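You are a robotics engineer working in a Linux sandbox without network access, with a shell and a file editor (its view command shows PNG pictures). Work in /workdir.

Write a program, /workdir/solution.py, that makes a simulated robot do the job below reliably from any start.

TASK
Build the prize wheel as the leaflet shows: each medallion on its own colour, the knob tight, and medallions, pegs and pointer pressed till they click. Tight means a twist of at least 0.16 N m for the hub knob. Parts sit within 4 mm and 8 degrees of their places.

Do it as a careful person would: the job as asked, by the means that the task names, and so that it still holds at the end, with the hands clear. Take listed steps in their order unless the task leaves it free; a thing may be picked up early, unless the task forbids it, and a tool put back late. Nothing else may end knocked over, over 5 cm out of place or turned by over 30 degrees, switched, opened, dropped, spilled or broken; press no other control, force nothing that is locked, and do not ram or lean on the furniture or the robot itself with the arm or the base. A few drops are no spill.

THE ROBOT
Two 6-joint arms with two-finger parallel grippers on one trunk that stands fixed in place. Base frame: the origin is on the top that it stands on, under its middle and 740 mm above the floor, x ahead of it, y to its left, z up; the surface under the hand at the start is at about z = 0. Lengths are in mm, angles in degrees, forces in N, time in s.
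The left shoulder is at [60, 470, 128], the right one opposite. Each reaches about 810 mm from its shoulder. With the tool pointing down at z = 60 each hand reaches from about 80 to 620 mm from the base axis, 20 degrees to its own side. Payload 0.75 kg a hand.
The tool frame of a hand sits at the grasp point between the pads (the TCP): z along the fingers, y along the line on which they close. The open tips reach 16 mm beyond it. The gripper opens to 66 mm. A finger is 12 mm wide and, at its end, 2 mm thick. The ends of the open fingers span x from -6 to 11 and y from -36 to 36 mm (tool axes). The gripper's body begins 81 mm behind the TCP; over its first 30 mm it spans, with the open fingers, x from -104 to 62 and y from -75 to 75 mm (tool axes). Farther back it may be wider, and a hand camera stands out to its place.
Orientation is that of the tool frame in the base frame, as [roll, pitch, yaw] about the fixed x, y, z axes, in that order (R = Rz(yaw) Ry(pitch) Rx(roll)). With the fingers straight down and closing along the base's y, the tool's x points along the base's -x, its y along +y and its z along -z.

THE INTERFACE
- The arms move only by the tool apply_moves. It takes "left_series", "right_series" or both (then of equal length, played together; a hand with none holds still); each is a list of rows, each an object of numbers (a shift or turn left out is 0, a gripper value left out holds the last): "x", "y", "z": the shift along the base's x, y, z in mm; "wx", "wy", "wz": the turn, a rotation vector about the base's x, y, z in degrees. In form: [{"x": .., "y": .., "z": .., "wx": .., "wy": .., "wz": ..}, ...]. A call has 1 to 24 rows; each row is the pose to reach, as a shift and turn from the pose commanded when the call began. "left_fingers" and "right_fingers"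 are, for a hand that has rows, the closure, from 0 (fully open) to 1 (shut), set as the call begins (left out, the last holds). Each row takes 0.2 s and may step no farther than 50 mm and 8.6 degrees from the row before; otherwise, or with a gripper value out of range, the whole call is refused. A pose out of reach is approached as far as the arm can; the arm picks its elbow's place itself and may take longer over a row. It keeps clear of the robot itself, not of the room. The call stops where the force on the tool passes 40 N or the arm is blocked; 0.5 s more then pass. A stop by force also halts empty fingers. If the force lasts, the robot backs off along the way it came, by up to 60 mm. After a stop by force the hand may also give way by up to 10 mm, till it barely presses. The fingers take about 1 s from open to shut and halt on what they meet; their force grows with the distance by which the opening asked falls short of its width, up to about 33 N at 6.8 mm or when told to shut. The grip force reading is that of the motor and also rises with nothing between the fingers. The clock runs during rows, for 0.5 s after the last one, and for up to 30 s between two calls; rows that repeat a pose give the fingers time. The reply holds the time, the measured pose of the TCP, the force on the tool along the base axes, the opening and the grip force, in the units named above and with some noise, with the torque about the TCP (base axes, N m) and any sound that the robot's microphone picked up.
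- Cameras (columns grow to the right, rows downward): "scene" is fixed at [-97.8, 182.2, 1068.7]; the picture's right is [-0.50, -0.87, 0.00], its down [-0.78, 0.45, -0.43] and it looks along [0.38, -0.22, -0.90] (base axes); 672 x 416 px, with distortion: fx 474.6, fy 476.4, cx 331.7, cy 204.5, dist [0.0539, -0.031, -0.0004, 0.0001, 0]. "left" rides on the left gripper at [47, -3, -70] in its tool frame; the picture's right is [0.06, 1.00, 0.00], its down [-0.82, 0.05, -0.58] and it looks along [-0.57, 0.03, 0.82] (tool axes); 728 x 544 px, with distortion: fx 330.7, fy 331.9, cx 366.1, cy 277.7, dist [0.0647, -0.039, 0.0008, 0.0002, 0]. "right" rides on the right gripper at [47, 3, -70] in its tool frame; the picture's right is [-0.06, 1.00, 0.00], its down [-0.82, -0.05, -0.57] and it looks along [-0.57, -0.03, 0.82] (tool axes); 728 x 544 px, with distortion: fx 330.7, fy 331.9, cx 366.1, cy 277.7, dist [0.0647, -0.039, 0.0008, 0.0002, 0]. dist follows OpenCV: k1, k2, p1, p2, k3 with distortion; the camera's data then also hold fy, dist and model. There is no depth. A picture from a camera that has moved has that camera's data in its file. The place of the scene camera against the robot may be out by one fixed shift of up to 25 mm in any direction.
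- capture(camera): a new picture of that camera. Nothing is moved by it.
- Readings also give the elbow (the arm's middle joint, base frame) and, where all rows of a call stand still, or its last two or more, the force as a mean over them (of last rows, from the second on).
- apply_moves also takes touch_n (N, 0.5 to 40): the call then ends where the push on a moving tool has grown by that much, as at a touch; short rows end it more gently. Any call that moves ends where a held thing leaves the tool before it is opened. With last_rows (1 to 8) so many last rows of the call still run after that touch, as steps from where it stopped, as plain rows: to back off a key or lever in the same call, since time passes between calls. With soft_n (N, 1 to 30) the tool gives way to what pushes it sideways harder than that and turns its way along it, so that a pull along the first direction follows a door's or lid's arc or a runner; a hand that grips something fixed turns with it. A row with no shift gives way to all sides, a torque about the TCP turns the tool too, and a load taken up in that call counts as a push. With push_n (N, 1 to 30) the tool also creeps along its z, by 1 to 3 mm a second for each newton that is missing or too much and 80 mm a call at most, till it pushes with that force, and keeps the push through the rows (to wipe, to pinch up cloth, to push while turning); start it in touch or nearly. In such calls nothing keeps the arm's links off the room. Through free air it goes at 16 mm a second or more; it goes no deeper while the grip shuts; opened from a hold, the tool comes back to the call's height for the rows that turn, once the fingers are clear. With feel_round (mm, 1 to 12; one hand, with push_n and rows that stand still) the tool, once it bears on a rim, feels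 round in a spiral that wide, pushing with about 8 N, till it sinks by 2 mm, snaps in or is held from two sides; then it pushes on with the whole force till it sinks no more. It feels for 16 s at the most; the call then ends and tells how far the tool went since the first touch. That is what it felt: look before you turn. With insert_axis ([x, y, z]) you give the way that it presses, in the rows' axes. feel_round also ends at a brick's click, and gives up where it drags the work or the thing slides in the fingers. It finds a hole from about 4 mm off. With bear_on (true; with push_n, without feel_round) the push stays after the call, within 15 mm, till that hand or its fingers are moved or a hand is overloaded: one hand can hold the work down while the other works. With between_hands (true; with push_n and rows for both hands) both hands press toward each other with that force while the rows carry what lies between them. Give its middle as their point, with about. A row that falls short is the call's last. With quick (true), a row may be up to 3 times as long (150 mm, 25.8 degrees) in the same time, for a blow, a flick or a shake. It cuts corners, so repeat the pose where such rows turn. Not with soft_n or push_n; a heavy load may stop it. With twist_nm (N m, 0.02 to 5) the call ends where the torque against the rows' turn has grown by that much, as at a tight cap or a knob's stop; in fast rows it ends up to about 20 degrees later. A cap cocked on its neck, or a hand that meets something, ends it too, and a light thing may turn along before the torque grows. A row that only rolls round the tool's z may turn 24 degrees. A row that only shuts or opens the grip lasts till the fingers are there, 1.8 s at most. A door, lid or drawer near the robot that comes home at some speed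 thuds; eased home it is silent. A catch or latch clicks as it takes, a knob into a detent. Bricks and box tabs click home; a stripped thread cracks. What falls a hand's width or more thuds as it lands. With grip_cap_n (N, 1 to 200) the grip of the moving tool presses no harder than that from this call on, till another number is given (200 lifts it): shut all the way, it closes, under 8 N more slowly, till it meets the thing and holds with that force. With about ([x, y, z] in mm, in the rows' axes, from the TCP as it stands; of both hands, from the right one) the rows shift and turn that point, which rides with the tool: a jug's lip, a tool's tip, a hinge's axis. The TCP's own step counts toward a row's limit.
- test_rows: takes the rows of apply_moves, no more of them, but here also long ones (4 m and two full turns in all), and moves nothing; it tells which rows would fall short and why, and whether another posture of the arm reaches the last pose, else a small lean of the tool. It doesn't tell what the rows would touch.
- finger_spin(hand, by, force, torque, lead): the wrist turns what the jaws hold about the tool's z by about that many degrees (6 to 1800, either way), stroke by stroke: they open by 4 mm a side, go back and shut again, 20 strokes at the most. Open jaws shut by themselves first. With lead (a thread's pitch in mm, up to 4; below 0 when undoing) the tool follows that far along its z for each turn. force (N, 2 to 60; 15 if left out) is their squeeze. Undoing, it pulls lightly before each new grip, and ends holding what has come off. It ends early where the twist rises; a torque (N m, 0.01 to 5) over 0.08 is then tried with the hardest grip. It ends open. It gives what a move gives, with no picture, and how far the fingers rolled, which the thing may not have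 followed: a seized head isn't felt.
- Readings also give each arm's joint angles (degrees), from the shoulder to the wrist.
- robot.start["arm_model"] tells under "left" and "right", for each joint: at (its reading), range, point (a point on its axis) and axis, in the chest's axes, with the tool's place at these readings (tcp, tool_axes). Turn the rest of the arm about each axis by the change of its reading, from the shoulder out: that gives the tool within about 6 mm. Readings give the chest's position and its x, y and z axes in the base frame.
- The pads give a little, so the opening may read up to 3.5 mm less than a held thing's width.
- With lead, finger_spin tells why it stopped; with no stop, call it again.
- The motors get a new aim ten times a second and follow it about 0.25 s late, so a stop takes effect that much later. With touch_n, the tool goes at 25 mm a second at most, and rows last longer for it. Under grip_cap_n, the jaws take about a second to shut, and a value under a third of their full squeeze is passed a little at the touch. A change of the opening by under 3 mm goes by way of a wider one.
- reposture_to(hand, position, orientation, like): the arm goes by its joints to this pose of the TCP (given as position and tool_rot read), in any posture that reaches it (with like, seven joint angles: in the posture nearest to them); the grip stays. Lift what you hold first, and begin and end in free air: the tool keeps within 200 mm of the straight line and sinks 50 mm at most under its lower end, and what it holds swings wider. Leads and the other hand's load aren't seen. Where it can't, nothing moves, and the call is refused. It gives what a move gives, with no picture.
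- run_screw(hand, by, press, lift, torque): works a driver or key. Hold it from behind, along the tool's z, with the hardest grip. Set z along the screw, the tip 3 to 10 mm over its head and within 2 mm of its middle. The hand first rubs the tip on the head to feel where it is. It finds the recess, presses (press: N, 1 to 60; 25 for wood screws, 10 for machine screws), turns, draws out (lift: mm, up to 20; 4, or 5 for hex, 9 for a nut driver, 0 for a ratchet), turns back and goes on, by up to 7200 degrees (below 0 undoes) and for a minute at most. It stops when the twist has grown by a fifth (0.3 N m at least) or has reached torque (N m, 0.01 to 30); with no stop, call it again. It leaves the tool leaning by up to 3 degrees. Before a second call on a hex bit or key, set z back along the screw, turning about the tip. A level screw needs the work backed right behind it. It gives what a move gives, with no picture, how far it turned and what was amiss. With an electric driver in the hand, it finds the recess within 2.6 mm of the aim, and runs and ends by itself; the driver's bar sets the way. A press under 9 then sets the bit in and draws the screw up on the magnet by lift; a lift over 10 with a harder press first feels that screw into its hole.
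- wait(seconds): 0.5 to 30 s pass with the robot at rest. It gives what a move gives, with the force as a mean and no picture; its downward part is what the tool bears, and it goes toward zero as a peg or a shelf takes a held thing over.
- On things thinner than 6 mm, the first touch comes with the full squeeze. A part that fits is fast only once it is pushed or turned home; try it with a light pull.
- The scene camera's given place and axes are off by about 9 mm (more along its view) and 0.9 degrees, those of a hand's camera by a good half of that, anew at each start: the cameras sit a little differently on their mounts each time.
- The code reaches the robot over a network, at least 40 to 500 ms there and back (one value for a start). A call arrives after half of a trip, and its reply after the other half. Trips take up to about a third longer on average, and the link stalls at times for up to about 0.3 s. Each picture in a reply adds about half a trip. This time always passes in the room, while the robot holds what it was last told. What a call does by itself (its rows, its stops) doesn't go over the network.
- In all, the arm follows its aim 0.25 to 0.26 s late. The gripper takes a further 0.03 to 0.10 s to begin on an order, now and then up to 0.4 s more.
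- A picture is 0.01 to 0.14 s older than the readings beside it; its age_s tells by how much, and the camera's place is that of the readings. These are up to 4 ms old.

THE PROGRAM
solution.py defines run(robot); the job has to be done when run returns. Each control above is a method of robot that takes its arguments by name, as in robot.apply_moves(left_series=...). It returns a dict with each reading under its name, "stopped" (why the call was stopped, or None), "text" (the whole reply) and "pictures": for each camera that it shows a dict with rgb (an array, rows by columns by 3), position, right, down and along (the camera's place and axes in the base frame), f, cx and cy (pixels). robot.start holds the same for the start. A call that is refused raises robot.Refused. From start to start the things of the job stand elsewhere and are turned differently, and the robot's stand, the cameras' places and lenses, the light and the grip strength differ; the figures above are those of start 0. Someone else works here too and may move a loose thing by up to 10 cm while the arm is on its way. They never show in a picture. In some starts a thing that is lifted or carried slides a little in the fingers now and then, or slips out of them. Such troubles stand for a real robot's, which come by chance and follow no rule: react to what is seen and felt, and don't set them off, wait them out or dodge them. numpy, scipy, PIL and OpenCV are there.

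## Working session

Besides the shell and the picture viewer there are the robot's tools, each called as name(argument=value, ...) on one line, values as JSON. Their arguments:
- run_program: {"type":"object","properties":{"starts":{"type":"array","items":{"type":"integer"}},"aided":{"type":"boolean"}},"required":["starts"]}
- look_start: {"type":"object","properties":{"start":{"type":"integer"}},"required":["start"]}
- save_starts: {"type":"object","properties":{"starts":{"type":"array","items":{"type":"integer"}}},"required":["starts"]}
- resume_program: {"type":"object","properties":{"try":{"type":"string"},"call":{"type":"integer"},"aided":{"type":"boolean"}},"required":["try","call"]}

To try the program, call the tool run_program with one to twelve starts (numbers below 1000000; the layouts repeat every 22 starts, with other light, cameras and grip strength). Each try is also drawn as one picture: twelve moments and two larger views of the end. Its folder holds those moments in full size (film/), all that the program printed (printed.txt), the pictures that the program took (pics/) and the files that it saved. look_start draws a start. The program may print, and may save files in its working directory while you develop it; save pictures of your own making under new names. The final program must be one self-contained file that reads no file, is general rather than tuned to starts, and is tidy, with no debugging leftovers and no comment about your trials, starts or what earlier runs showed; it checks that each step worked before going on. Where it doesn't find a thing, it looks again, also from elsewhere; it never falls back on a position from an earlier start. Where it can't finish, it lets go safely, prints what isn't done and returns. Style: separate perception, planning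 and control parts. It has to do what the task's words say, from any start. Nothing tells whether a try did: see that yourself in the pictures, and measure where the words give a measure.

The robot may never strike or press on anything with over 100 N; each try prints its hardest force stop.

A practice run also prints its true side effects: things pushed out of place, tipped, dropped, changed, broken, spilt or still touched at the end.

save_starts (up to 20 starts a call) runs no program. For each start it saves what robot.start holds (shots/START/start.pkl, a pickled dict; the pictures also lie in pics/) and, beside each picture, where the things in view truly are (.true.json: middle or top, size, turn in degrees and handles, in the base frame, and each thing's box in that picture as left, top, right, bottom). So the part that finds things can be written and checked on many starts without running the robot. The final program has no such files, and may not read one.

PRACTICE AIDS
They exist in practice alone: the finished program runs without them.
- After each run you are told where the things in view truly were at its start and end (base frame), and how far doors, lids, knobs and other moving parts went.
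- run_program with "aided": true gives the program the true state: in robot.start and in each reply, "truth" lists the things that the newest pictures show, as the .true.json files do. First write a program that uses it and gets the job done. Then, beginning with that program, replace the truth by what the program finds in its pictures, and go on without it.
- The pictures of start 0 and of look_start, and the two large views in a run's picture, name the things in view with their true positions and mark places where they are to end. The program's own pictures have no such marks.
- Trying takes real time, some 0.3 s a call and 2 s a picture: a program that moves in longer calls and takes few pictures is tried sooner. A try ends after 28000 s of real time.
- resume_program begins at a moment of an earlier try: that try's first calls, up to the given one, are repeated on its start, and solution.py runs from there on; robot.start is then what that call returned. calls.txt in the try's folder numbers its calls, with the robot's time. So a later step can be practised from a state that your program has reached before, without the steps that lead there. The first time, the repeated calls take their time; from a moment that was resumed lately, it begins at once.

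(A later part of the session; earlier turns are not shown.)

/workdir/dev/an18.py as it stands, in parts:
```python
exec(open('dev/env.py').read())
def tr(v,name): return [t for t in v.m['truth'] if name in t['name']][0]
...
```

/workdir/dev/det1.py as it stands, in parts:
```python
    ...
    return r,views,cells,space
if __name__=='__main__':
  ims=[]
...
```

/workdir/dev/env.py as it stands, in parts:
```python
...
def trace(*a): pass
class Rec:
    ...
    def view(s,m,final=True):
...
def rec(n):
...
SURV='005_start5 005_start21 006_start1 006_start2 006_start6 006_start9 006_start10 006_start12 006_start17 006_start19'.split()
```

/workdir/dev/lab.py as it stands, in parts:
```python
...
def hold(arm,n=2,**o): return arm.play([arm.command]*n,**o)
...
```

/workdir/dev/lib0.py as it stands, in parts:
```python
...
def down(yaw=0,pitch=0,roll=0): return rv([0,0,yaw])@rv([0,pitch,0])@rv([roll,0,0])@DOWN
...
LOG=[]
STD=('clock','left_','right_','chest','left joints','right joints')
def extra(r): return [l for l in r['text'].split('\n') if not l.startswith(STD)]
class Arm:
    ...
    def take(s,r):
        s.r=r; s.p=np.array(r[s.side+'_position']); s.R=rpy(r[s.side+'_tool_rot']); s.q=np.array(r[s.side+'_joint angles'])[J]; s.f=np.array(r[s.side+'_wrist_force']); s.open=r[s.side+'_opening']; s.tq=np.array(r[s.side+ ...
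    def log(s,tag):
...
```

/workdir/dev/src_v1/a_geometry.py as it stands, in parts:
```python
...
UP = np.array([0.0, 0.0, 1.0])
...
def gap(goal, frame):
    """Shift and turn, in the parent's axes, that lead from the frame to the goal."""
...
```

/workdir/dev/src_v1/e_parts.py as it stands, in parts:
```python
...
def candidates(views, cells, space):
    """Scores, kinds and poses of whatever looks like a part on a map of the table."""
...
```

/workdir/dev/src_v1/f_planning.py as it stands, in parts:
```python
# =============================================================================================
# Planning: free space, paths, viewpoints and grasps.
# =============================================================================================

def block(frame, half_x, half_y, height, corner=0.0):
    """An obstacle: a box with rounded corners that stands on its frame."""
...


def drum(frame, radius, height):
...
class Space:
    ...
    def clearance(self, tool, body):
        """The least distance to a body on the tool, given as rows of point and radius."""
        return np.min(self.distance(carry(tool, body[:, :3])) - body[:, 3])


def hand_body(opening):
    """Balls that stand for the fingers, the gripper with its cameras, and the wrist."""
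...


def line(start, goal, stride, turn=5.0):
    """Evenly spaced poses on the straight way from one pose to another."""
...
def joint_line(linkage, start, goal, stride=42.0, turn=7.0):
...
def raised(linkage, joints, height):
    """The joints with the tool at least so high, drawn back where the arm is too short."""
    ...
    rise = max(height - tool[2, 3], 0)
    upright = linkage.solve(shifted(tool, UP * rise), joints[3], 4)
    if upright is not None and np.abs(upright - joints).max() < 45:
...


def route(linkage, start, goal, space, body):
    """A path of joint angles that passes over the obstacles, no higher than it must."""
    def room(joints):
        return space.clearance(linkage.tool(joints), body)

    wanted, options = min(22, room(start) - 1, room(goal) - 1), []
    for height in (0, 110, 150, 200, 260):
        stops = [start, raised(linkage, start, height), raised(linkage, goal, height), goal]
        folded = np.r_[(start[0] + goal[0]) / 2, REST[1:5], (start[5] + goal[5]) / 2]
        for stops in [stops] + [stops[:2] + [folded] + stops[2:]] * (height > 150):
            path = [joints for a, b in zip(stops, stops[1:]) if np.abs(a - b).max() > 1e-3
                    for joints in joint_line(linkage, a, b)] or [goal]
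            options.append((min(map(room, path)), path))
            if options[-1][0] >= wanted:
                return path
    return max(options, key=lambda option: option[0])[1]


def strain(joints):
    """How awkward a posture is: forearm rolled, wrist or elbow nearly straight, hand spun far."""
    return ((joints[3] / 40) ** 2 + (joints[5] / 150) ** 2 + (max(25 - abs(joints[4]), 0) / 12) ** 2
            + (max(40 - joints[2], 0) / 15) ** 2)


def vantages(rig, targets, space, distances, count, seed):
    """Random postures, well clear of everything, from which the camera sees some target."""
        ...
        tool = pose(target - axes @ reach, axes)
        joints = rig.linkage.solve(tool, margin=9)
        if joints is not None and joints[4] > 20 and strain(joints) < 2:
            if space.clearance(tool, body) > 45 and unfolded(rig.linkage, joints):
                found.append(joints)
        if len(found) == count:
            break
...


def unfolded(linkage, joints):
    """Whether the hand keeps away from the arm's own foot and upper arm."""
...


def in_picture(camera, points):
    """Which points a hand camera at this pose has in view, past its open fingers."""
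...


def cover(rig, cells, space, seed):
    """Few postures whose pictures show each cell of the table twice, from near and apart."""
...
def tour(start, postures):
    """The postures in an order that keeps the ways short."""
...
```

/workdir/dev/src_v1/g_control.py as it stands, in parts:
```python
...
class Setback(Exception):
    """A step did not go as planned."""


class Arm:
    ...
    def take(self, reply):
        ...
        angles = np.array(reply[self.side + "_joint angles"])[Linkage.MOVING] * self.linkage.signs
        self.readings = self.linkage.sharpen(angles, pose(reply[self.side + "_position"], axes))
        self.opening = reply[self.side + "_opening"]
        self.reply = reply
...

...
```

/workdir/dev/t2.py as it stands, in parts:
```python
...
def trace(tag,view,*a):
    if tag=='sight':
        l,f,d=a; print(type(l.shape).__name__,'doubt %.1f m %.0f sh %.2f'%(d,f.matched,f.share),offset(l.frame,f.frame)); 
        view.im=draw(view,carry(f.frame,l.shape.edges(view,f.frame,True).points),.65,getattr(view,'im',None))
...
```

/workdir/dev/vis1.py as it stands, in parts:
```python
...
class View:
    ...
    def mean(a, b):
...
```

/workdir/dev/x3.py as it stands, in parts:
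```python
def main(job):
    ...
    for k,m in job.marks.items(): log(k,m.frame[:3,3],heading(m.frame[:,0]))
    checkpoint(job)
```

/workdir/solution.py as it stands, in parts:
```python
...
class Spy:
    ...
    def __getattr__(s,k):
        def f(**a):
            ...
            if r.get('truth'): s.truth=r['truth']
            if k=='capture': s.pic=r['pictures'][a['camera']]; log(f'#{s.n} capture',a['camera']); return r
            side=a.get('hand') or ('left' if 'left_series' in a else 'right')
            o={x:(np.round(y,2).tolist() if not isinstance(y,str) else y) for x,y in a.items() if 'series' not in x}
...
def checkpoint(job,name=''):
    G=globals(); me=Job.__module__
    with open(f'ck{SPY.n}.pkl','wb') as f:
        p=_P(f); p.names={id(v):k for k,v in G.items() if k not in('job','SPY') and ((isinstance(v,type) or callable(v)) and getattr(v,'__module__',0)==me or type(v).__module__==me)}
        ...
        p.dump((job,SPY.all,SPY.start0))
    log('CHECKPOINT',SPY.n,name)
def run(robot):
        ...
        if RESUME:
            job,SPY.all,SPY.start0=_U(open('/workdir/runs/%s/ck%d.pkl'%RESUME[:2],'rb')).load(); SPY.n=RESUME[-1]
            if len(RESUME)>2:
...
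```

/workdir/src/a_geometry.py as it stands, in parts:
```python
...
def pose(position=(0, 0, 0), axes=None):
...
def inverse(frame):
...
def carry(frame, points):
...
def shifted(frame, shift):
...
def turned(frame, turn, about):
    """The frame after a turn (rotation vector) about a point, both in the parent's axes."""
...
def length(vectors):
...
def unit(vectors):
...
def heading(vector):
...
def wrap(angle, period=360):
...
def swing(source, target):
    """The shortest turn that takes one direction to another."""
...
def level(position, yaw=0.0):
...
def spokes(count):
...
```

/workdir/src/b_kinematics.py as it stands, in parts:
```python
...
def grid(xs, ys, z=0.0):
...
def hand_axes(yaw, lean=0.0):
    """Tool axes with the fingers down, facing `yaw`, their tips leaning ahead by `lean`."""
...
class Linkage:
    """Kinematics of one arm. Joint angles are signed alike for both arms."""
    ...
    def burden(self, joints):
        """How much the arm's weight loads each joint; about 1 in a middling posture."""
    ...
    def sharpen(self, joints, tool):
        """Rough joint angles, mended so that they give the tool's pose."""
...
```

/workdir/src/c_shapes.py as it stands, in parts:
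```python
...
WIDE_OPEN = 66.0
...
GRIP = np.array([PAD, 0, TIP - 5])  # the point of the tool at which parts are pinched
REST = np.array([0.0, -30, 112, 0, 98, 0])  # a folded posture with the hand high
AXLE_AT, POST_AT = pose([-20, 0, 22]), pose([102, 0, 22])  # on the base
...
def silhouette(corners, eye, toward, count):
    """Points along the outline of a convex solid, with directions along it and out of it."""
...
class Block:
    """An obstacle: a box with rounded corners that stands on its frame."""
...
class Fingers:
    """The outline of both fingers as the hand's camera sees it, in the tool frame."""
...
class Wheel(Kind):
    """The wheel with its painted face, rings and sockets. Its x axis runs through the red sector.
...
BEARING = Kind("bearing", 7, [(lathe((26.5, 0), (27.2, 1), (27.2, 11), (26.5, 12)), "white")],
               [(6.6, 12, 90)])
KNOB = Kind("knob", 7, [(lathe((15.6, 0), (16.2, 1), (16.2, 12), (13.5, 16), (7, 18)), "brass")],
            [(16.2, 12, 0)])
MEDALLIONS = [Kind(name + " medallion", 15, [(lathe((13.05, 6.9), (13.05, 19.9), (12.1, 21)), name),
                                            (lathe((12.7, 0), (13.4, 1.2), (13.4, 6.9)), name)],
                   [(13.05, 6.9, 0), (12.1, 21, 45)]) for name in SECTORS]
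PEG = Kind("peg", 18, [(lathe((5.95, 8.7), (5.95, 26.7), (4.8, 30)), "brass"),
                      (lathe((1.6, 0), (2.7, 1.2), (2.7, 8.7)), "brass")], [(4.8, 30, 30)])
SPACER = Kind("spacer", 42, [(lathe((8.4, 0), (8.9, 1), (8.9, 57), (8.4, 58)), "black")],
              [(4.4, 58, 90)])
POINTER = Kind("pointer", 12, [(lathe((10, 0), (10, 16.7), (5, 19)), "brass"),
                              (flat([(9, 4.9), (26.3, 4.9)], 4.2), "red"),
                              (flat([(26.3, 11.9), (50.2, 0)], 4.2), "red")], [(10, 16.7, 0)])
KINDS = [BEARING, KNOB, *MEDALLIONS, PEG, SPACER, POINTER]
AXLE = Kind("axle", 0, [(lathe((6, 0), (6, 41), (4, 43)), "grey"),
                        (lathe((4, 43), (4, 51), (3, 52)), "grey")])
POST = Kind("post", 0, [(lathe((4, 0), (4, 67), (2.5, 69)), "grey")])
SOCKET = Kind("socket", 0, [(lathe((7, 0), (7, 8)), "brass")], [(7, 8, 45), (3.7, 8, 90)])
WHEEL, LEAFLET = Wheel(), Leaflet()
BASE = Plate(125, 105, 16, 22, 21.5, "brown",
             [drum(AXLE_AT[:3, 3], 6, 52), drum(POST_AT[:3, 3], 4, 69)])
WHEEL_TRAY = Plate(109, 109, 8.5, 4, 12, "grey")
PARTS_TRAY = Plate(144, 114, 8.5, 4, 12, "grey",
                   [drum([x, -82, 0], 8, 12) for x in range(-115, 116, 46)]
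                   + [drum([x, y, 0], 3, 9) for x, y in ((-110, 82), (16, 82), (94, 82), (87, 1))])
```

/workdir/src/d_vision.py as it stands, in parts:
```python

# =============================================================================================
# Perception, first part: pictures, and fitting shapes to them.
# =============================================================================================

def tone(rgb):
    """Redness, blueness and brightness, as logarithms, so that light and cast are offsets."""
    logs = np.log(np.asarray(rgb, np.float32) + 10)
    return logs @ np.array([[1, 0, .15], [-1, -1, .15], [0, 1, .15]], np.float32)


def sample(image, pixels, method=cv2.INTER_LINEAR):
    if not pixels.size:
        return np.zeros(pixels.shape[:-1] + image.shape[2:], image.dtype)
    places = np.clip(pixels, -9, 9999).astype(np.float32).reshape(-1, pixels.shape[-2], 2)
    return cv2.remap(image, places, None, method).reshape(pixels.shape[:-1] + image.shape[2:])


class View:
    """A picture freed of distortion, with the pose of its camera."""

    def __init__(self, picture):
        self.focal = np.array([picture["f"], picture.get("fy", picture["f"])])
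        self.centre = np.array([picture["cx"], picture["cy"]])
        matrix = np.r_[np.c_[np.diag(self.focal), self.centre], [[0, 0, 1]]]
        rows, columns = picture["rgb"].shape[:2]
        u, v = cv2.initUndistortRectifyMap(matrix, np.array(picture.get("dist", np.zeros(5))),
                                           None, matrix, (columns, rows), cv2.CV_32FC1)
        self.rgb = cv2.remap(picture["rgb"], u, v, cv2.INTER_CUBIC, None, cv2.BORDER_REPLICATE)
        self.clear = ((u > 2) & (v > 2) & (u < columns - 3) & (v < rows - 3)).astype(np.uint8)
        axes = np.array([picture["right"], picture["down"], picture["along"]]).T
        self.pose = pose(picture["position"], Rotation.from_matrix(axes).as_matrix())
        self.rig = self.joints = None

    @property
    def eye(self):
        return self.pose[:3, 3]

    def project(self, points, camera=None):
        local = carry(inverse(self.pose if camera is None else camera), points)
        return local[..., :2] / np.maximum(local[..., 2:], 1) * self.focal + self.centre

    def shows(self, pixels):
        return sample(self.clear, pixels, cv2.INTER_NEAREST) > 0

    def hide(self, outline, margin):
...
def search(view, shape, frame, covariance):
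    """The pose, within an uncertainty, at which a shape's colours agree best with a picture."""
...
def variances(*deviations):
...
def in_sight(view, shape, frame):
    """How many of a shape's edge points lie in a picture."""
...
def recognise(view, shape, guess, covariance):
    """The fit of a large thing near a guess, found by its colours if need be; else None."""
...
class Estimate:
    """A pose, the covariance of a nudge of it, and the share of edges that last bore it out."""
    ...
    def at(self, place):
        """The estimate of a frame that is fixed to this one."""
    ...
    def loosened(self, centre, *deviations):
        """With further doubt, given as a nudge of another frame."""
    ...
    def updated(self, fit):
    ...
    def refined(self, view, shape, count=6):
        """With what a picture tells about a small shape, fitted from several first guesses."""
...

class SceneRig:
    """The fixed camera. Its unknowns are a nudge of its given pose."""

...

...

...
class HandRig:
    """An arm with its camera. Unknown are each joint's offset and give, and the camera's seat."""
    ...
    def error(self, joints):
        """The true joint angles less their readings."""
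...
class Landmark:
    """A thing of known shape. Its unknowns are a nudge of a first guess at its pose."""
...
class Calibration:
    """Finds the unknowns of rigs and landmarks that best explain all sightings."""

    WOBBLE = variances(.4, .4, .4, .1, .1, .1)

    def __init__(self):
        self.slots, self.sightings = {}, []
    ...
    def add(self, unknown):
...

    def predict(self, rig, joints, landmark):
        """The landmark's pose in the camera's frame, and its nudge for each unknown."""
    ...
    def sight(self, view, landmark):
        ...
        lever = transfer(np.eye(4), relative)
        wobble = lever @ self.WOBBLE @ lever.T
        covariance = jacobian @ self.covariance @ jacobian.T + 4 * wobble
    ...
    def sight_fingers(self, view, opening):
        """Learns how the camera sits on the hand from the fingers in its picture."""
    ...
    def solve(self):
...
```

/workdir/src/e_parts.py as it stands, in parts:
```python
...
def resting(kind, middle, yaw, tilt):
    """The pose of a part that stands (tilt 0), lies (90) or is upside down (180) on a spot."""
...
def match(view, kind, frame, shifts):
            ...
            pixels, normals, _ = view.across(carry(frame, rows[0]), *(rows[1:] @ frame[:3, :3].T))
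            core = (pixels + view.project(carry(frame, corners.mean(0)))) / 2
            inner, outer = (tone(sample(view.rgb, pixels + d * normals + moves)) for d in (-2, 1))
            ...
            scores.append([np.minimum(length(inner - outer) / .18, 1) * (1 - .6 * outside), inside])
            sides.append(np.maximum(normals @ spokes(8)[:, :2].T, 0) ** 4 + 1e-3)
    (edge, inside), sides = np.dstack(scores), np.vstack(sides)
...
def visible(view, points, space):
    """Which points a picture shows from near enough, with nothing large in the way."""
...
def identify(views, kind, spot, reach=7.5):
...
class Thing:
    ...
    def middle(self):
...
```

```bash
cd /workdir; python3 - <<'E'
s=open('src/d_vision.py').read()
s=s.replace('''        return sample(self.clear, pixels, cv2.INTER_NEAREST) > 0
''','''        inside = np.clip(pixels, 0, np.array(self.clear.shape[::-1]) - 1)
        u, v = np.moveaxis(np.round(inside).astype(int), -1, 0)
        return (self.clear[v, u] > 0) & np.all(inside == pixels, -1)
''')
s=s.replace("    WOBBLE = variances(.4, .4, .4, .1, .1, .1)\n\n","").replace("lever @ self.WOBBLE @","lever @ variances(WOBBLE) @")
s=s.replace('''class SceneRig:''','''WOBBLE = (.4, .4, .4, .1, .1, .1)  # how far a calibrated camera's pose errs from picture to picture


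class SceneRig:''')
open('src/d_vision.py','w').write(s)
s=open('src/e_parts.py').read()
s=s.replace('''            core = (pixels''','''            normals *= max(view.focal[0] / length(eye) / 1.4, 1)
            core = (pixels''').replace("np.maximum(normals @ spokes","np.maximum(unit(normals) @ spokes")
open('src/e_parts.py','w').write(s)
E
cat > src/f_bench.py <<'E'


# =============================================================================================
# Perception, fourth part: what is known about the bench and about the part in the hand.
# =============================================================================================

class Setback(Exception):
    """A step did not go as planned."""


class Space:
    """The table and the obstacles on it, given as pairs of a frame and its blocks."""

    def __init__(self, groups):
        rows = [(inverse(frame @ block.frame @ pose(UP * block.height / 2))[:3],
                 (block.half_x, block.half_y, block.height / 2), block.corner)
                for frame, blocks in groups for block in blocks]
        self.frames, self.halves, self.corners = map(np.float32, zip(*rows))

    def distance(self, points, stretch=1):
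        """From each point to the nearest obstacle, negative inside, with heights stretched."""
        beyond = np.abs(self.frames[..., :3] @ np.float32(points).T + self.frames[..., 3:])
        x, y, z = (beyond - self.halves[..., None]).transpose(1, 0, 2)
        corner = self.corners[:, None]
        aside = self.joined(x + corner, y + corner) - corner
        return np.minimum(self.joined(aside, z * stretch).min(0), points[:, 2] * stretch)

    @staticmethod
    def joined(a, b):
        return np.where(np.minimum(a, b) > 0, np.sqrt(a * a + b * b), np.maximum(a, b))

    def clearance(self, tool, body, stretch=1):
        """The least distance to a body on the tool, given as rows of point and radius."""
        return np.min(self.distance(carry(tool, body[:, :3]), stretch) - body[:, 3])


@dataclass(eq=False)
class Seat:
    """The place of a part on its holder, the base or the wheel."""
    kind: Kind
    holder: Thing
    place: np.ndarray
    entry: float  # how far above its place the part begins to fit closely
    guides: list  # shapes on the holder, with their places, that show where the seat is
    lead: float = 0.0  # how far a thinner tip stands out above the entry
    lean: float = 20.0  # the hand's best lean
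    clicks: bool = False
    filled: bool = False

    @property
    def frame(self):
        return self.holder.frame @ self.place

    def expected(self):
        turn = 3 if isinstance(self.holder.shape, Wheel) else 1
        return Estimate(self.holder.frame, variances(3, 3, 1.5, .5, .5, turn)).at(self.place)

    def sighted(self, view, estimate):
        """An estimate of the seat with what a picture adds; its share is 0 if that is nothing."""
        holder = replace(estimate, share=0).loosened(view.pose, WOBBLE).at(inverse(self.place))
        fit = recognise(view, self.holder.shape, holder.frame, holder.covariance)
        holder = holder.updated(fit) if fit else holder
        for shape, place in self.guides:
            guide = holder.at(place).loosened(holder.frame @ place, .5, .5, .3, .1, .1, .1)
            if in_sight(view, shape, guide.frame) > 60:
                guide = guide.refined(view, shape, 10)
                trace("guide", shape, view, guide, holder.at(place))  # DEV
                holder = guide.at(inverse(place)) if guide.share > .35 else holder
        return holder.at(self.place)


class Bench:
    """The large things, the loose parts, and the seats in the leaflet's steps."""

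    def __init__(self, things, shoulders):
        self.base, self.tray, self.wheel, self.wheel_tray, self.leaflet = self.large = things
        self.shoulders, self.candidates = shoulders, [self.wheel]
        self.robot = [drum((0, 0, 0), 48, 130), drum((0, 0, 0), 35, 600)]
        for foot in shoulders * [1, 1, 0]:
            self.robot += [drum(foot, 108, 22), drum(foot, 72, 160)]
        axle, sockets = (AXLE, AXLE_AT), [pose(top - 8 * UP) for top in WHEEL.sockets]
        self.steps = [
            [Seat(BEARING, self.base, AXLE_AT, 42, [axle], lead=10)],
            [Seat(WHEEL, self.base, shifted(AXLE_AT, 12 * UP), 30, [(BEARING, AXLE_AT), axle],
                  lead=10, lean=0)],
            [Seat(KNOB, self.wheel, pose(33 * UP), 7, [], lean=0)],
            [Seat(kind, self.wheel, pose(top - 7 * UP), 7, [], clicks=True)
             for kind, top in zip(MEDALLIONS, WHEEL.rings)],
            [Seat(PEG, self.wheel, place, 8, [(SOCKET, place)], clicks=True) for place in sockets],
            [Seat(SPACER, self.base, POST_AT, 68, [(POST, POST_AT)], lead=1)],
            [Seat(POINTER, self.base, POST_AT @ level(58 * UP, 180), 10, [(SPACER, POST_AT)],
                  lead=1, lean=10, clicks=True)]]
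        self.seats = sum(self.steps, [])

    @property
    def mounted(self):
        return self.steps[1][0].filled

    @property
    def parts(self):
        """Of each kind, the likeliest candidates: as many as are still to be fitted."""
        wanted = [seat.kind for seat in self.seats if not seat.filled]
        ranked = sorted(self.candidates, key=lambda part: -part.score)
        return [part for kind in dict.fromkeys(wanted)
                for part in [part for part in ranked if part.shape is kind][:wanted.count(kind)]]

    def space(self, without=()):
        things = [thing for thing in dict.fromkeys(self.large + self.parts) if thing not in without]
        return Space([(np.eye(4), self.robot)]
                     + [(thing.frame, thing.shape.blocks) for thing in things]
                     + [(seat.frame, seat.kind.blocks) for seat in self.seats
                        if seat.filled and seat.kind is not WHEEL])

    def floor(self, points):
        """The points moved up or down to the surface on which a part would rest there."""
        heights = np.zeros(len(points))
        for plate in (self.tray, self.wheel_tray, self.base):
            local = np.abs(carry(inverse(plate.frame), points))
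            heights[np.all(local[:, :2] < plate.shape.size[:2], 1)] = plate.shape.floor
        if self.mounted:
            hub = self.wheel.frame[:3, 3]
            heights[length((points - hub)[:, :2]) < WHEEL.RADIUS] = hub[2] + 8
        return np.c_[points[:, :2], heights]

    def move(self, thing, frame):
        """Notes where a large thing lies; the base and the wheel on it move together."""
        frame = level([*frame[:2, 3], thing.frame[2, 3]], heading(frame[:, 0]))
        if self.mounted and thing is self.base:
            self.wheel.frame = frame @ inverse(thing.frame) @ self.wheel.frame
        if self.mounted and thing is self.wheel:
            self.base.frame = shifted(self.base.frame, gap(frame, thing.frame)[:3])
        thing.frame = frame

    def fill(self, seat, part):
        seat.filled = True
        self.candidates.remove(part)
        if seat.holder is self.wheel:
            self.wheel.shape = Wheel([(carry(other.place, UP * other.kind.height), other.kind.radius + 1)
                                      for other in self.seats
                                      if other.filled and other.holder is self.wheel])

    def take_stock(self, views, area):
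        """Puts what the pictures show in an area in place of the candidates there."""
        wanted = {seat.kind for seat in self.seats if not seat.filled}
        space = self.space([part for part in self.candidates if part is not self.wheel])
        cells = area.cells(4)
        cells = self.floor(cells.reshape(-1, 3)).reshape(cells.shape)
        found = list(detect(views, [kind for kind in KINDS if kind in wanted], cells, space))
        for part in self.candidates:
            shown = sum(visible(view, part.middle[None], space)[0] for view in views)
            if part is self.wheel or shown < 2 or not area.holds(part.middle):
                found.append(part)
        self.candidates = distinct(found)


@dataclass
class Area:
    """A rectangle of the table."""
    middle: np.ndarray
    half_x: float
    half_y: float

    def cells(self, pitch):
        xs, ys = (np.arange(-half, half + 1, pitch) for half in (self.half_x, self.half_y))
        return (grid(xs, ys) + [*self.middle[:2], 0]).reshape(len(xs), len(ys), 3)

    def holds(self, point):
        return np.all(np.abs(point - self.middle)[:2] + 10 < (self.half_x, self.half_y))


def examined(view, part, floor):
    """A close look at a part that rests on a spot of the floor: its estimate, or None."""
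    if part.shape is WHEEL:
        guess = Estimate(part.frame, variances(4, 4, 2, .7, .7, 4))
        fit = recognise(view, WHEEL, guess.frame, guess.covariance)
        return fit and guess.updated(fit)
    score, frame = identify([view], part.shape, floor, 10)
    tilt = 1 if abs(frame[2, 2]) > .9 else 7
    guess = Estimate(frame, np.eye(6) / 100).loosened(
        pose(carry(frame, UP * part.shape.height / 2)), 1.5, 1.5, 1.2, tilt, tilt, 7)
    estimate = guess.refined(view, part.shape, 10)
    trace("examined", part, view, score, estimate)  # DEV
    return estimate if score > .35 and score + estimate.share > .85 else None


class Hold:
    """How a part sits in the fingers: its pose in the tool frame."""

    SEATED = (.8, .3, .8, .7, 3, 2)
    SLIPPED = (4, .3, 4, 1, 12, 6)

    def __init__(self, part, grasp, frame):
        self.part, self.grasp, self.arm = part, grasp, grasp.arm
        axis, pinched = frame[:3, 2], carry(frame, UP * part.shape.pinch)
        clamped = turned(frame, swing(axis, axis * [1, 0, 1]), pinched)
        self.guess = self.frame = shifted(clamped, pinched * [0, -1, 0])

    @property
    def firm(self):
        return -4.5 < self.arm.opening - 2 * self.part.shape.radius < 2

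    @property
    def load(self):
        corners = carry(self.frame, self.part.shape.corners[::3])
        return np.c_[corners, np.zeros(len(corners))]

    def sight(self, view):
        """Measures the part in a picture, then hides it there."""
        tool, kind = self.arm.tool, self.part.shape
        guess = Estimate(tool @ self.guess, np.eye(6) / 100)
        seated, slipped = (guess.loosened(tool @ pose(GRIP), doubt).refined(view, kind, count)
                           for doubt, count in ((self.SEATED, 4), (self.SLIPPED, 16)))
        trace("hold", self, view, seated, slipped)  # DEV
        self.frame = inverse(tool) @ seated.frame
        if slipped.share > seated.share + .1:
            self.guess = self.frame = inverse(tool) @ slipped.frame
        eye = carry(inverse(tool @ self.frame), view.eye)
        for corners, _ in kind.solids:
            outline = silhouette(corners, eye, unit(corners.mean(0) - eye), 40)[0]
            view.hide(carry(tool @ self.frame, outline), 2)
E
python3 - <<'E'
s=open('/workdir/dev/src_v1/f_planning.py').read()
a=s.index('def block('); b=s.index('def hand_body')
s=s[:a]+'@lru_cache\n'+s[b:]
s=s.replace('shifted(tool, UP * rise), joints[3], 4)','shifted(tool, UP * rise), 4)')
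a=s.index('def route('); b=s.index('def strain(')
s=s[:a]+'''def route(linkage, start, goal, space, body):
    """A path of joint angles that passes over the obstacles, no higher than it must."""
    def through(stops, *pace):
        return [joints for a, b in zip(stops, stops[1:]) if np.abs(a - b).max() > 1e-3
                for joints in joint_line(linkage, a, b, *pace)] or [goal]

    def spare(joints):
        tool = linkage.tool(joints)
        wanted = min(22, *(room - 2 + .2 * length(tool[:3, 3] - end) for end, room in ends))
        return space.clearance(tool, body) - wanted

    ends = [(tool[:3, 3], space.clearance(tool, body)) for tool in map(linkage.tool, (start, goal))]
    options = []
    for height in (0, 80, 110, 150, 200, 260):
        stops = [start, raised(linkage, start, height), raised(linkage, goal, height), goal]
        folded = np.r_[(start[0] + goal[0]) / 2, REST[1:5], (start[5] + goal[5]) / 2]
        for stops in [stops] + [stops[:2] + [folded] + stops[2:]] * (height > 150):
            options.append((min(map(spare, through(stops, 18))), through(stops)))
            if options[-1][0] >= 0:
                return options[-1][1]
    return max(options, key=lambda option: option[0])[1]


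'''+s[b:]
a=s.index('def strain('); b=s.index('def vantages(')
s=s[:a]+'''def shortfall(value, wanted, scale):
    return (max(wanted - value, 0) / scale) ** 2


def strain(linkage, tool):
    """How awkward a pose is: forearm rolled, hand spun far, wrist or elbow nearly straight, or
    the hand close to its own shoulder."""
    joints = linkage.solve(tool, 6)
    if joints is None or joints[4] < 12:
        return np.inf
    hand = carry(tool, hand_body(40)[::3, :3]) - linkage.shoulder
    room = np.min(length(hand[:, :2]) + np.maximum(hand[:, 2] - 60, 0))
    return ((joints[3] / 120) ** 2 + (joints[5] / 350) ** 2 + shortfall(joints[4], 30, 20)
            + shortfall(joints[2], 45, 30) + shortfall(room, 118, 14))


'''+s[b:]
a=s.index('def unfolded('); b=s.index('def in_picture(')
s=s[:a]+s[b:]
s=s.replace('''        joints = rig.linkage.solve(tool, margin=9)
        if joints is not None and joints[4] > 20 and strain(joints) < 2:
            if space.clearance(tool, body) > 45 and unfolded(rig.linkage, joints):
                found.append(joints)
''','''        wrist = carry(tool, [0, 0, -rig.linkage.hand]) - rig.linkage.shoulder
        if length(wrist[:2]) > 160 and strain(rig.linkage, tool) < .35 and space.clearance(tool, body) > 45:
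            found.append(rig.linkage.solve(tool))
''')
s=s.replace('Planning: free space, paths, viewpoints and grasps.','Planning, first part: paths and viewpoints.')
s+='''

# =============================================================================================
# Planning, second part: grasps, and the way of a part to its seat.
# =============================================================================================

HOVER = 45  # how far above a grasp the hand first looks at the part
STANDOFF = 7  # how far above a seat's entry a part is lined up
FORK = 42  # the opening with which the fingers pass over a medallion


@dataclass
class Grasp:
    """A pose of a hand at a part. Grasps with the same key hold the part alike."""
    cost: float
    arm: object
    key: tuple
    tool: np.ndarray
    opening: float


def brought(tool, frame, target, kind):
    """Where a tool goes when its part goes from a frame to a target; round parts aren't spun."""
    if kind is POINTER:
        return target @ inverse(frame) @ tool
    tilted = turned(tool, swing(frame[:3, 2], target[:3, 2]), frame[:3, 3])
    return shifted(tilted, target[:3, 3] - frame[:3, 3])


def lookout(tool, seat):
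    """The pose from which the camera sees a seat past the part that `tool` would set in it."""
    above = shifted(tool, UP * (seat.entry + seat.lead + STANDOFF))
    return above @ pose((seat.kind.radius + 12) * np.array([-.5, 0, -1.3]))


def lowest(tool, opening):
    return carry(tool, hand_body(round(opening))[:16, :3])[:, 2].min()


def crowding(tool, kind, space):
    """The cost of the neighbours' nearness to a hand at a part, and the opening that suits."""
    options = []
    for spare in (22, 13, 7):
        opening = round(min(2 * kind.radius + spare, WIDE_OPEN))
        room = space.clearance(tool, hand_body(opening), 4)
        options.append((shortfall(spare, 22, 25) + shortfall(room, 6, 4), opening))
        if room > 5.9:
            break
    return min(options)


class Stop:
    """A pose in which a part rests or is seated, with the best grasp of each key there."""

    ATTITUDES = [(pitch, spin, hand_axes(spin, pitch))
                 for pitch in range(-180, 180, 10) for spin in range(0, 360, 15)]

    def __init__(self, planner, frame, seat=None):
        self.frame, self.seat, self.grasps = frame, seat, {}
        self.onward = 0 if seat else np.inf
        kind = planner.kind
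        for cost, arm, key, tool in sorted(self.reachable(planner), key=lambda option: option[0]):
            limit = self.grasps[key].cost if key in self.grasps else 6
            if cost < limit:
                above = lookout(tool, seat) if seat else shifted(tool, UP * HOVER)
                crowded, opening = crowding(tool, kind, planner.space)
                cost += crowded + strain(arm.linkage, above) / 2
                if cost < limit:
                    self.grasps[key] = Grasp(cost, arm, key, tool, opening)

    def reachable(self, planner):
        kind, seat = planner.kind, self.seat
        floor = carry(self.frame, kind.corners)[:, 2].min()
        for pitch, spin, axes in self.ATTITUDES:
            _, roll, steepness = -self.frame[2, :3] @ axes
            if steepness < .6 or abs(roll) > .52 or seat and kind is KNOB and pitch:
                continue
            tool = self.frame @ pose(UP * kind.pinch, axes) @ pose(-GRIP * [kind is not KNOB, 1, 1])
            tool = shifted(tool, UP * max(floor + 1.5 - lowest(tool, 2 * kind.radius + 7), 0))
            cost = 3 * roll ** 2 + (((pitch - seat.lean) / 45) ** 2 if seat else 1.5 * (1 - steepness))
            if kind is POINTER:
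                cost += (wrap(spin - 180) / 400) ** 2
            for arm in planner.arms:
                total = cost + strain(arm.linkage, tool) / 2 + planner.whim(arm, pitch, spin)
                if total < np.inf and seat and kind is KNOB:
                    total += shortfall(-arm.linkage.solve(tool)[5], 140, 60)
                yield total, arm, (arm.side, pitch, spin * (kind is POINTER)), tool


@dataclass
class Leg:
    """One carry of a part: how it is taken, and how and where it is set down."""
    cost: float
    take: Grasp = None
    give: Grasp = None
    stop: Stop = None


class Planner:
    """Finds a part's way to a seat. Where no one grasp suits both ends, the part is set down
    between, to be grasped anew or by the other hand. After setbacks it tries other grasps."""

    def __init__(self, bench, arms, part, seats, hold, setbacks):
        self.bench, self.arms, self.part, self.seats = bench, arms, part, seats
        self.kind, self.space = part.shape, bench.space([part])
        self.whims = np.random.default_rng(setbacks).uniform(0, .25 * min(setbacks, 6), (2, 60))
        self.start = {hold.grasp.key: hold.grasp} if hold else Stop(self, part.frame).grasps
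        self.detour = (3.5 if self.kind is PEG else 1.3) - (.7 * setbacks if hold else 0)

    def whim(self, arm, pitch, spin):
        return self.whims[self.arms.index(arm), [pitch // 10 + 18, spin // 15 + 36]].sum()

    @staticmethod
    def cheapest(grasps, stops):
        legs = (Leg(take.cost + stop.grasps[key].cost + stop.onward, take, stop.grasps[key], stop)
                for stop in stops for key, take in grasps.items() if key in stop.grasps)
        return min(legs, key=lambda leg: leg.cost, default=Leg(np.inf))

    def goals(self):
        """The seats as stops, each with the turn of the wheel that it needs first."""
        wheel = self.bench.wheel
        present = wheel.frame
        goals = {Stop(self, seat.frame, seat): 0 for seat in self.seats}
        if any(seat.filled and seat.kind in MEDALLIONS for seat in self.bench.seats) \\
                and self.seats[0].holder is wheel and len(self.start) > 1:
            for shoulder in self.bench.shoulders:
                facing = heading(carry(inverse(present), shoulder))
                turn, seat = min(((wrap(facing - heading(seat.place[:, 3])), seat) for seat in self.seats),
                                 key=lambda option: abs(option[0]))
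                wheel.frame = present @ level((0, 0, 0), turn)
                self.space = self.bench.space([self.part])
                stop = Stop(self, seat.frame, seat)
                goals[stop], stop.onward = turn, .4
        wheel.frame = present
        self.space = self.bench.space([self.part])
        return goals

    def spots(self):
        """Free and level spots: one handy for each arm, and two for both."""
        spots = self.bench.floor(grid(range(110, 500, 15), range(-450, 260, 15)))
        spots = spots[(spots[:, 2] < 5) | (spots[:, 2] < 25) & (self.kind is not PEG)]
        room = np.zeros(len(spots))
        for radius in range(0, 65, 5):
            free = room == radius
            ring = (spots[free, None] + spokes(16) * radius + 4 * UP).reshape(-1, 3)
            even = np.abs(self.space.distance(ring) - 4) < 1 + 99 * (radius > self.kind.radius + 12)
            room[free] += 5 * even.reshape(-1, 16).all(1)
        cramped = np.maximum(self.kind.radius + 40 - room, 0) ** 2 / 2
        reaches = length((spots[:, None] - self.bench.shoulders)[..., :2]).T
        aims = [*np.abs(reaches - 430), *(np.max(reaches.T + bias, 1) for bias in ((40, 0), (0, 40)))]
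        return spots[sorted({np.argmin(aim + cramped) for aim in aims})]

    def stages(self):
        poses = [(yaw, 0) for yaw in range(0, 360, 45 if self.kind is POINTER else 360)]
        if self.part.frame[2, 2] < .7:
            poses += [(yaw, 90) for yaw in range(0, 360, 30)]
        return [Stop(self, resting(self.kind, spot, *attitude))
                for spot in self.spots() for attitude in poses]

    def next_leg(self):
        """The first carry of the cheapest way, and the turn of the wheel that it needs first."""
        goals = self.goals()
        leg = self.cheapest(self.start, goals)
        if leg.cost > self.detour + .2:
            stages = self.stages()
            for stage in stages * 3:
                stage.onward = max(self.detour, .1) + self.cheapest(stage.grasps, [*goals, *stages]).cost
            leg = self.cheapest(self.start, stages if self.detour < 0 else [*goals, *stages])
        if leg.cost == np.inf:
            raise Setback(f"no hand can take the {self.kind.name} to its seat")
        return leg, goals.get(leg.stop, 0)


def fork(bench, arms, turn):
    """An arm, and the pose in the wheel's frame in which its open fingers straddle a medallion
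    and can lead it through a turn."""
    options = []
    for arm, seat, spin, lean in itertools.product(arms, bench.seats, (0, 180), (0, 20)):
        if seat.filled and seat.kind in MEDALLIONS:
            axes = hand_axes(heading(seat.place[:, 3]) + spin, lean)
            place = seat.place @ pose(18 * UP, axes) @ pose(-GRIP)
            tools = [bench.wheel.frame @ level(UP * rise, angle) @ place
                     for rise in (0, HOVER) for angle in np.linspace(0, turn + 8 * np.sign(turn), 9)]
            cost = max(strain(arm.linkage, tool) for tool in tools)
            if cost < 3 and np.ptp([arm.linkage.solve(tool)[5] for tool in tools]) < 250:
                options.append((cost + .3 * (spin == 0), arm, place))
    if not options:
        raise Setback("no hand can turn the wheel")
    return min(options, key=lambda option: option[0])[1:]
'''
open('/workdir/src/g_planning.py','w').write(s)
E
```

```text
(no output)
```

```bash
cd /workdir; python3 - <<'E'
s=open('src/g_planning.py').read()
s=s.replace('''        if any(seat.filled and seat.kind in MEDALLIONS for seat in self.bench.seats) \\
                and self.seats[0].holder is wheel and len(self.start) > 1:
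''','''        if self.bench.handles and self.seats[0].holder is wheel:
''')
a=s.index('    options = []\n    for arm, seat, spin, lean'); b=s.index('    if not options:\n        raise Setback("no hand can turn')
s=s[:a]+'''    options = []
    for arm, seat, spin, lean in itertools.product(arms, bench.handles, (0, 180), (0, 20)):
        axes = hand_axes(heading(seat.place[:, 3]) + spin, lean)
        place = seat.place @ pose(18 * UP, axes) @ pose(-GRIP)
        tools = [bench.wheel.frame @ level(UP * rise, angle) @ place
                 for rise in (0, HOVER) for angle in np.linspace(0, turn + 8 * np.sign(turn), 9)]
        cost = max(strain(arm.linkage, tool) for tool in tools)
        if cost < 3 and np.ptp([arm.linkage.solve(tool)[5] for tool in tools]) < 250:
            options.append((cost + .3 * (spin == 0), arm, place))
'''+s[b:]
open('src/g_planning.py','w').write(s)
s=open('src/f_bench.py').read()
s=s.replace('''    @property
    def parts(self):''','''    @property
    def handles(self):
        """The fitted medallions, by which the wheel can be turned."""
        return [seat for seat in self.seats if seat.filled and seat.kind in MEDALLIONS]

    @property
    def parts(self):''')
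open('src/f_bench.py','w').write(s)
E
cat > src/h_control.py <<'E'


# =============================================================================================
# Control, first part: moving one arm.
# =============================================================================================

class Arm:
    """One arm, moved in true (calibrated) coordinates, with its sag and friction allowed for."""

    FRICTION = np.array([.22, .58, .51, .19, .15, .40])  # degrees by which each joint trails
    SAG = np.array([0, 1.02, .58, .5, .5, 0])  # degrees for each unit of burden
    STIFFNESS = 2900  # of the shoulder, in N mm for each degree
    SHOULDER, SPIN = np.eye(6)[[1, 5]]

    def __init__(self, robot, side):
        self.robot, self.side = robot, side
        self.linkage = Linkage(robot.start["arm_model"][side], robot.start["chest position"])
        self.rest = REST + [np.sign(self.linkage.shoulder[1]) * 15, 0, 0, 0, 0, 0]
        self.clicked = False
        self.take(robot.start)
        camera = View(robot.start["pictures"][side]).pose
        self.rig = HandRig(self.linkage, inverse(self.linkage.tool(self.readings)) @ camera)
        self.command = self.order(self.joints)

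    def take(self, reply):
        axes = Rotation.from_euler("xyz", reply[self.side + "_tool_rot"], degrees=True).as_matrix()
        angles = np.array(reply[self.side + "_joint angles"])[Linkage.MOVING] * self.linkage.signs
        self.readings = self.linkage.sharpen(angles, pose(reply[self.side + "_position"], axes))
        self.opening, self.torque = reply[self.side + "_opening"], reply[self.side + "_torque"][2]
        self.clicked |= "snap" in reply["text"]

    @property
    def joints(self):
        return self.readings + self.rig.error(self.readings)

    @property
    def tool(self):
        return self.linkage.tool(self.joints)

    @property
    def tip(self):
        return carry(self.tool, GRIP)

    @property
    def parked(self):
        return np.abs(self.joints - self.rest).max() < 10

    def order(self, joints):
        """The joint angles to command so that the arm balances at the given true ones."""
        return joints - self.rig.error(joints) - self.SAG * self.linkage.burden(joints)

    def posture(self, tool):
        joints = self.linkage.solve(tool)
        if joints is None:
            raise Setback(f"the {self.side} arm does not reach")
        return joints

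    def play(self, orders, opening=None, **options):
        """One call of the robot, through commanded joint angles. Returns why it stopped, if so."""
        origin, rows = self.linkage.tool(self.command), [np.zeros(6)]
        for order in orders:
            row = gap(self.linkage.tool(order), origin)
            if length(row[3:] - rows[-1][3:]) > 180:
                row[3:] -= 360 * unit(row[3:])
            rows.append(row)
        options[self.side + "_series"] = [dict(zip(("x", "y", "z", "wx", "wy", "wz"), row.tolist()))
                                          for row in rows[1:]]
        if opening is not None:
            options[self.side + "_fingers"] = float(np.clip(1 - opening / WIDE_OPEN, 0, 1))
        reply = self.robot.apply_moves(**options)
        self.take(reply)
        self.command = self.order(self.joints) if reply["stopped"] else orders[-1]
        trace("play", self)  # DEV
        if reply["stopped"] and not ("twist_nm" in options and "torque" in reply["stopped"]):
            raise Setback(reply["stopped"])
        return reply["stopped"]

    def follow(self, path, **options):
        """Runs through true joint angles, leading each joint by its friction."""
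        orders, lead, last = [self.command], np.zeros(6), self.joints
        for joints in path:
            lead, last = np.clip(lead + (joints - last) / .04, -1, 1), joints
            orders += joint_line(self.linkage, orders[-1], self.order(joints) + self.FRICTION * lead,
                                 48, 8.2)
        for first in range(1, len(orders), 24):
            self.play(orders[first:first + 24], **options)
            lag = gap(self.linkage.tool(self.command), self.linkage.tool(self.order(self.joints)))
            if length(lag[:3]) > 35:
                self.command = self.order(self.joints)
                raise Setback(f"the {self.side} arm was held up")
        trace("follow", self, last)  # DEV

    def shake(self, order):
        """Commands joint angles with a fading tremor, which frees the joints from their friction."""
        tremor = np.array([2, -1.8, 1.6, -1.4, 1.2, -1, 0])[:, None] * self.FRICTION
        self.play(joint_line(self.linkage, self.command, order, 12, 3) + list(order + tremor))

    def settle(self, goal, tolerance=np.inf, point=GRIP):
        """Brings a point of the tool to rest within a tolerance of where it is in a nearby pose."""
        joints, mended = self.posture(goal), np.zeros(6)
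        for attempt in range(8):
            self.shake(self.order(joints))
            miss = length((carry(self.tool, point) - carry(goal, point)) * [1, 1, .4])
            trace("settle", carry(self.tool, point) - carry(goal, point))  # DEV
            if attempt > 1 and miss > 3.5:
                self.command = self.command - mended
                raise Setback(f"the {self.side} hand does not get to its place")
            mending = (self.joints - joints) / min(attempt + 1, 3)
            self.command, mended = self.command + mending, mended + mending
            if miss < tolerance * (1 + attempt / 6):
                break

    def travel(self, goal, space, load=np.zeros((0, 4)), **options):
        body = np.vstack([hand_body(round(options.get("opening", self.opening))), load])
        self.follow(route(self.linkage, self.joints, goal, space, body), **options)

    def glide(self, goal, stride=15.0, **options):
        """Moves the tool straight to a pose."""
        self.follow([self.posture(tool) for tool in line(self.tool, goal, stride)], **options)

    def rise(self, height, **options):
        """Moves the tool straight up, as far as the arm reaches."""
        path = map(self.linkage.solve, line(self.tool, shifted(self.tool, UP * height), 12))
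        self.follow([joints for joints in path if joints is not None], **options)

    def over(self, goal, height):
        """The pose, so high over a goal, from which `sink` leads to it."""
        reach = length((carry(goal, GRIP) - self.linkage.shoulder)[:2])
        return self.linkage.tool(self.posture(goal) - self.SHOULDER * np.degrees(height / reach))

    def sink(self, depth, force, free=0.0):
        """Moves the hand down (or up) till it has gone so far, pushes so hard, or something clicks.

        Only the shoulder moves, so friction holds the other joints true. The first `free` mm are
        known to be clear. Returns the way that is left."""
        reach = length((self.tip - self.linkage.shoulder)[:2])
        way, aim, self.clicked = np.sign(depth), self.tip[2] - depth, False
        for _ in range(16):
            left = way * (self.tip[2] - aim)
            push = way * (self.command - self.order(self.joints))[1] - max(reach, 280) / 640
            spare = .2 + force * reach / self.STIFFNESS - max(push, 0)
            trace("sink", left, push * self.STIFFNESS / reach)  # DEV
            if left < .8 or spare < .1 or self.clicked:
                break
            stride = min(np.degrees(left / reach), np.degrees(free / reach) + min(spare, .6))
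            turn, free = way * (max(-push, 0) + max(stride, .15)) * self.SHOULDER, 0
            self.play([self.command + turn * share for share in (.33, .66, 1, 1)])
        return left

    def grip(self):
        self.play([self.command], opening=0)
        self.play([self.command] * 2)

    def relax(self):
        """Ceases to push."""
        self.play(joint_line(self.linkage, self.command, self.order(self.joints), 12, 3))

    def release(self, opening):
        self.relax()
        self.play([self.command] * 4, opening=opening)

    def twist(self, angle, pace, **options):
        """Turns the hand clockwise about its own axis, `pace` degrees a row."""
        turns = np.linspace(0, angle, int(np.ceil(abs(angle) / pace)) + 1)[1:, None]
        return self.play(list(self.command + turns * self.SPIN), **options)

    def look(self):
        view = View(self.robot.capture(camera=self.side)["pictures"][self.side])
        self.readings = self.linkage.sharpen(self.readings, view.pose @ inverse(self.rig.given))
        view.rig, view.joints = self.rig, self.readings
        view.pose = self.rig.camera(self.readings)
        trace("look", self, view)  # DEV
        return view

    def mask(self, view):
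        for outline in Fingers(self.opening).sides:
            view.hide(carry(self.tool, outline), 3)
        return view
E
cat > src/i_job.py <<'E'


# =============================================================================================
# Control, second part: the job.
# =============================================================================================

class Job:
    PATIENCE = 12  # setbacks that are borne for one part
    TIGHT = .2  # N m beyond the twist of the freely running knob
    THREAD = 1.3  # mm that the knob sinks in one turn

    def __init__(self, robot):
        self.robot, self.seeds = robot, itertools.count()
        self.arms = [Arm(robot, "left"), Arm(robot, "right")]
        self.bench = self.scene = self.hold = None

    # ----- Getting about -----

    def travel(self, arm, joints, **options):
        """Takes an arm to a posture, with the other one out of its way."""
        for other in self.arms:
            if other is not arm and joints is not arm.rest:
                self.park(other)
        if self.hold and self.hold.arm is arm:
            arm.travel(joints, self.bench.space([self.hold.part]), self.hold.load)
            self.check_hold()
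        else:
            arm.travel(joints, self.bench.space(), **options)

    def park(self, *arms):
        for arm in arms:
            if not arm.parked:
                self.travel(arm, arm.rest)

    def reach(self, arm, tool, **options):
        self.travel(arm, arm.posture(tool), **options)
        arm.settle(tool)

    def check_hold(self):
        if not self.hold.firm:
            raise Setback(f"the {self.hold.part.shape.name} is not in the hand")

    # ----- Looking -----

    def look(self, arm):
        view = arm.look()
        if self.hold and self.hold.arm is arm:
            self.check_hold()
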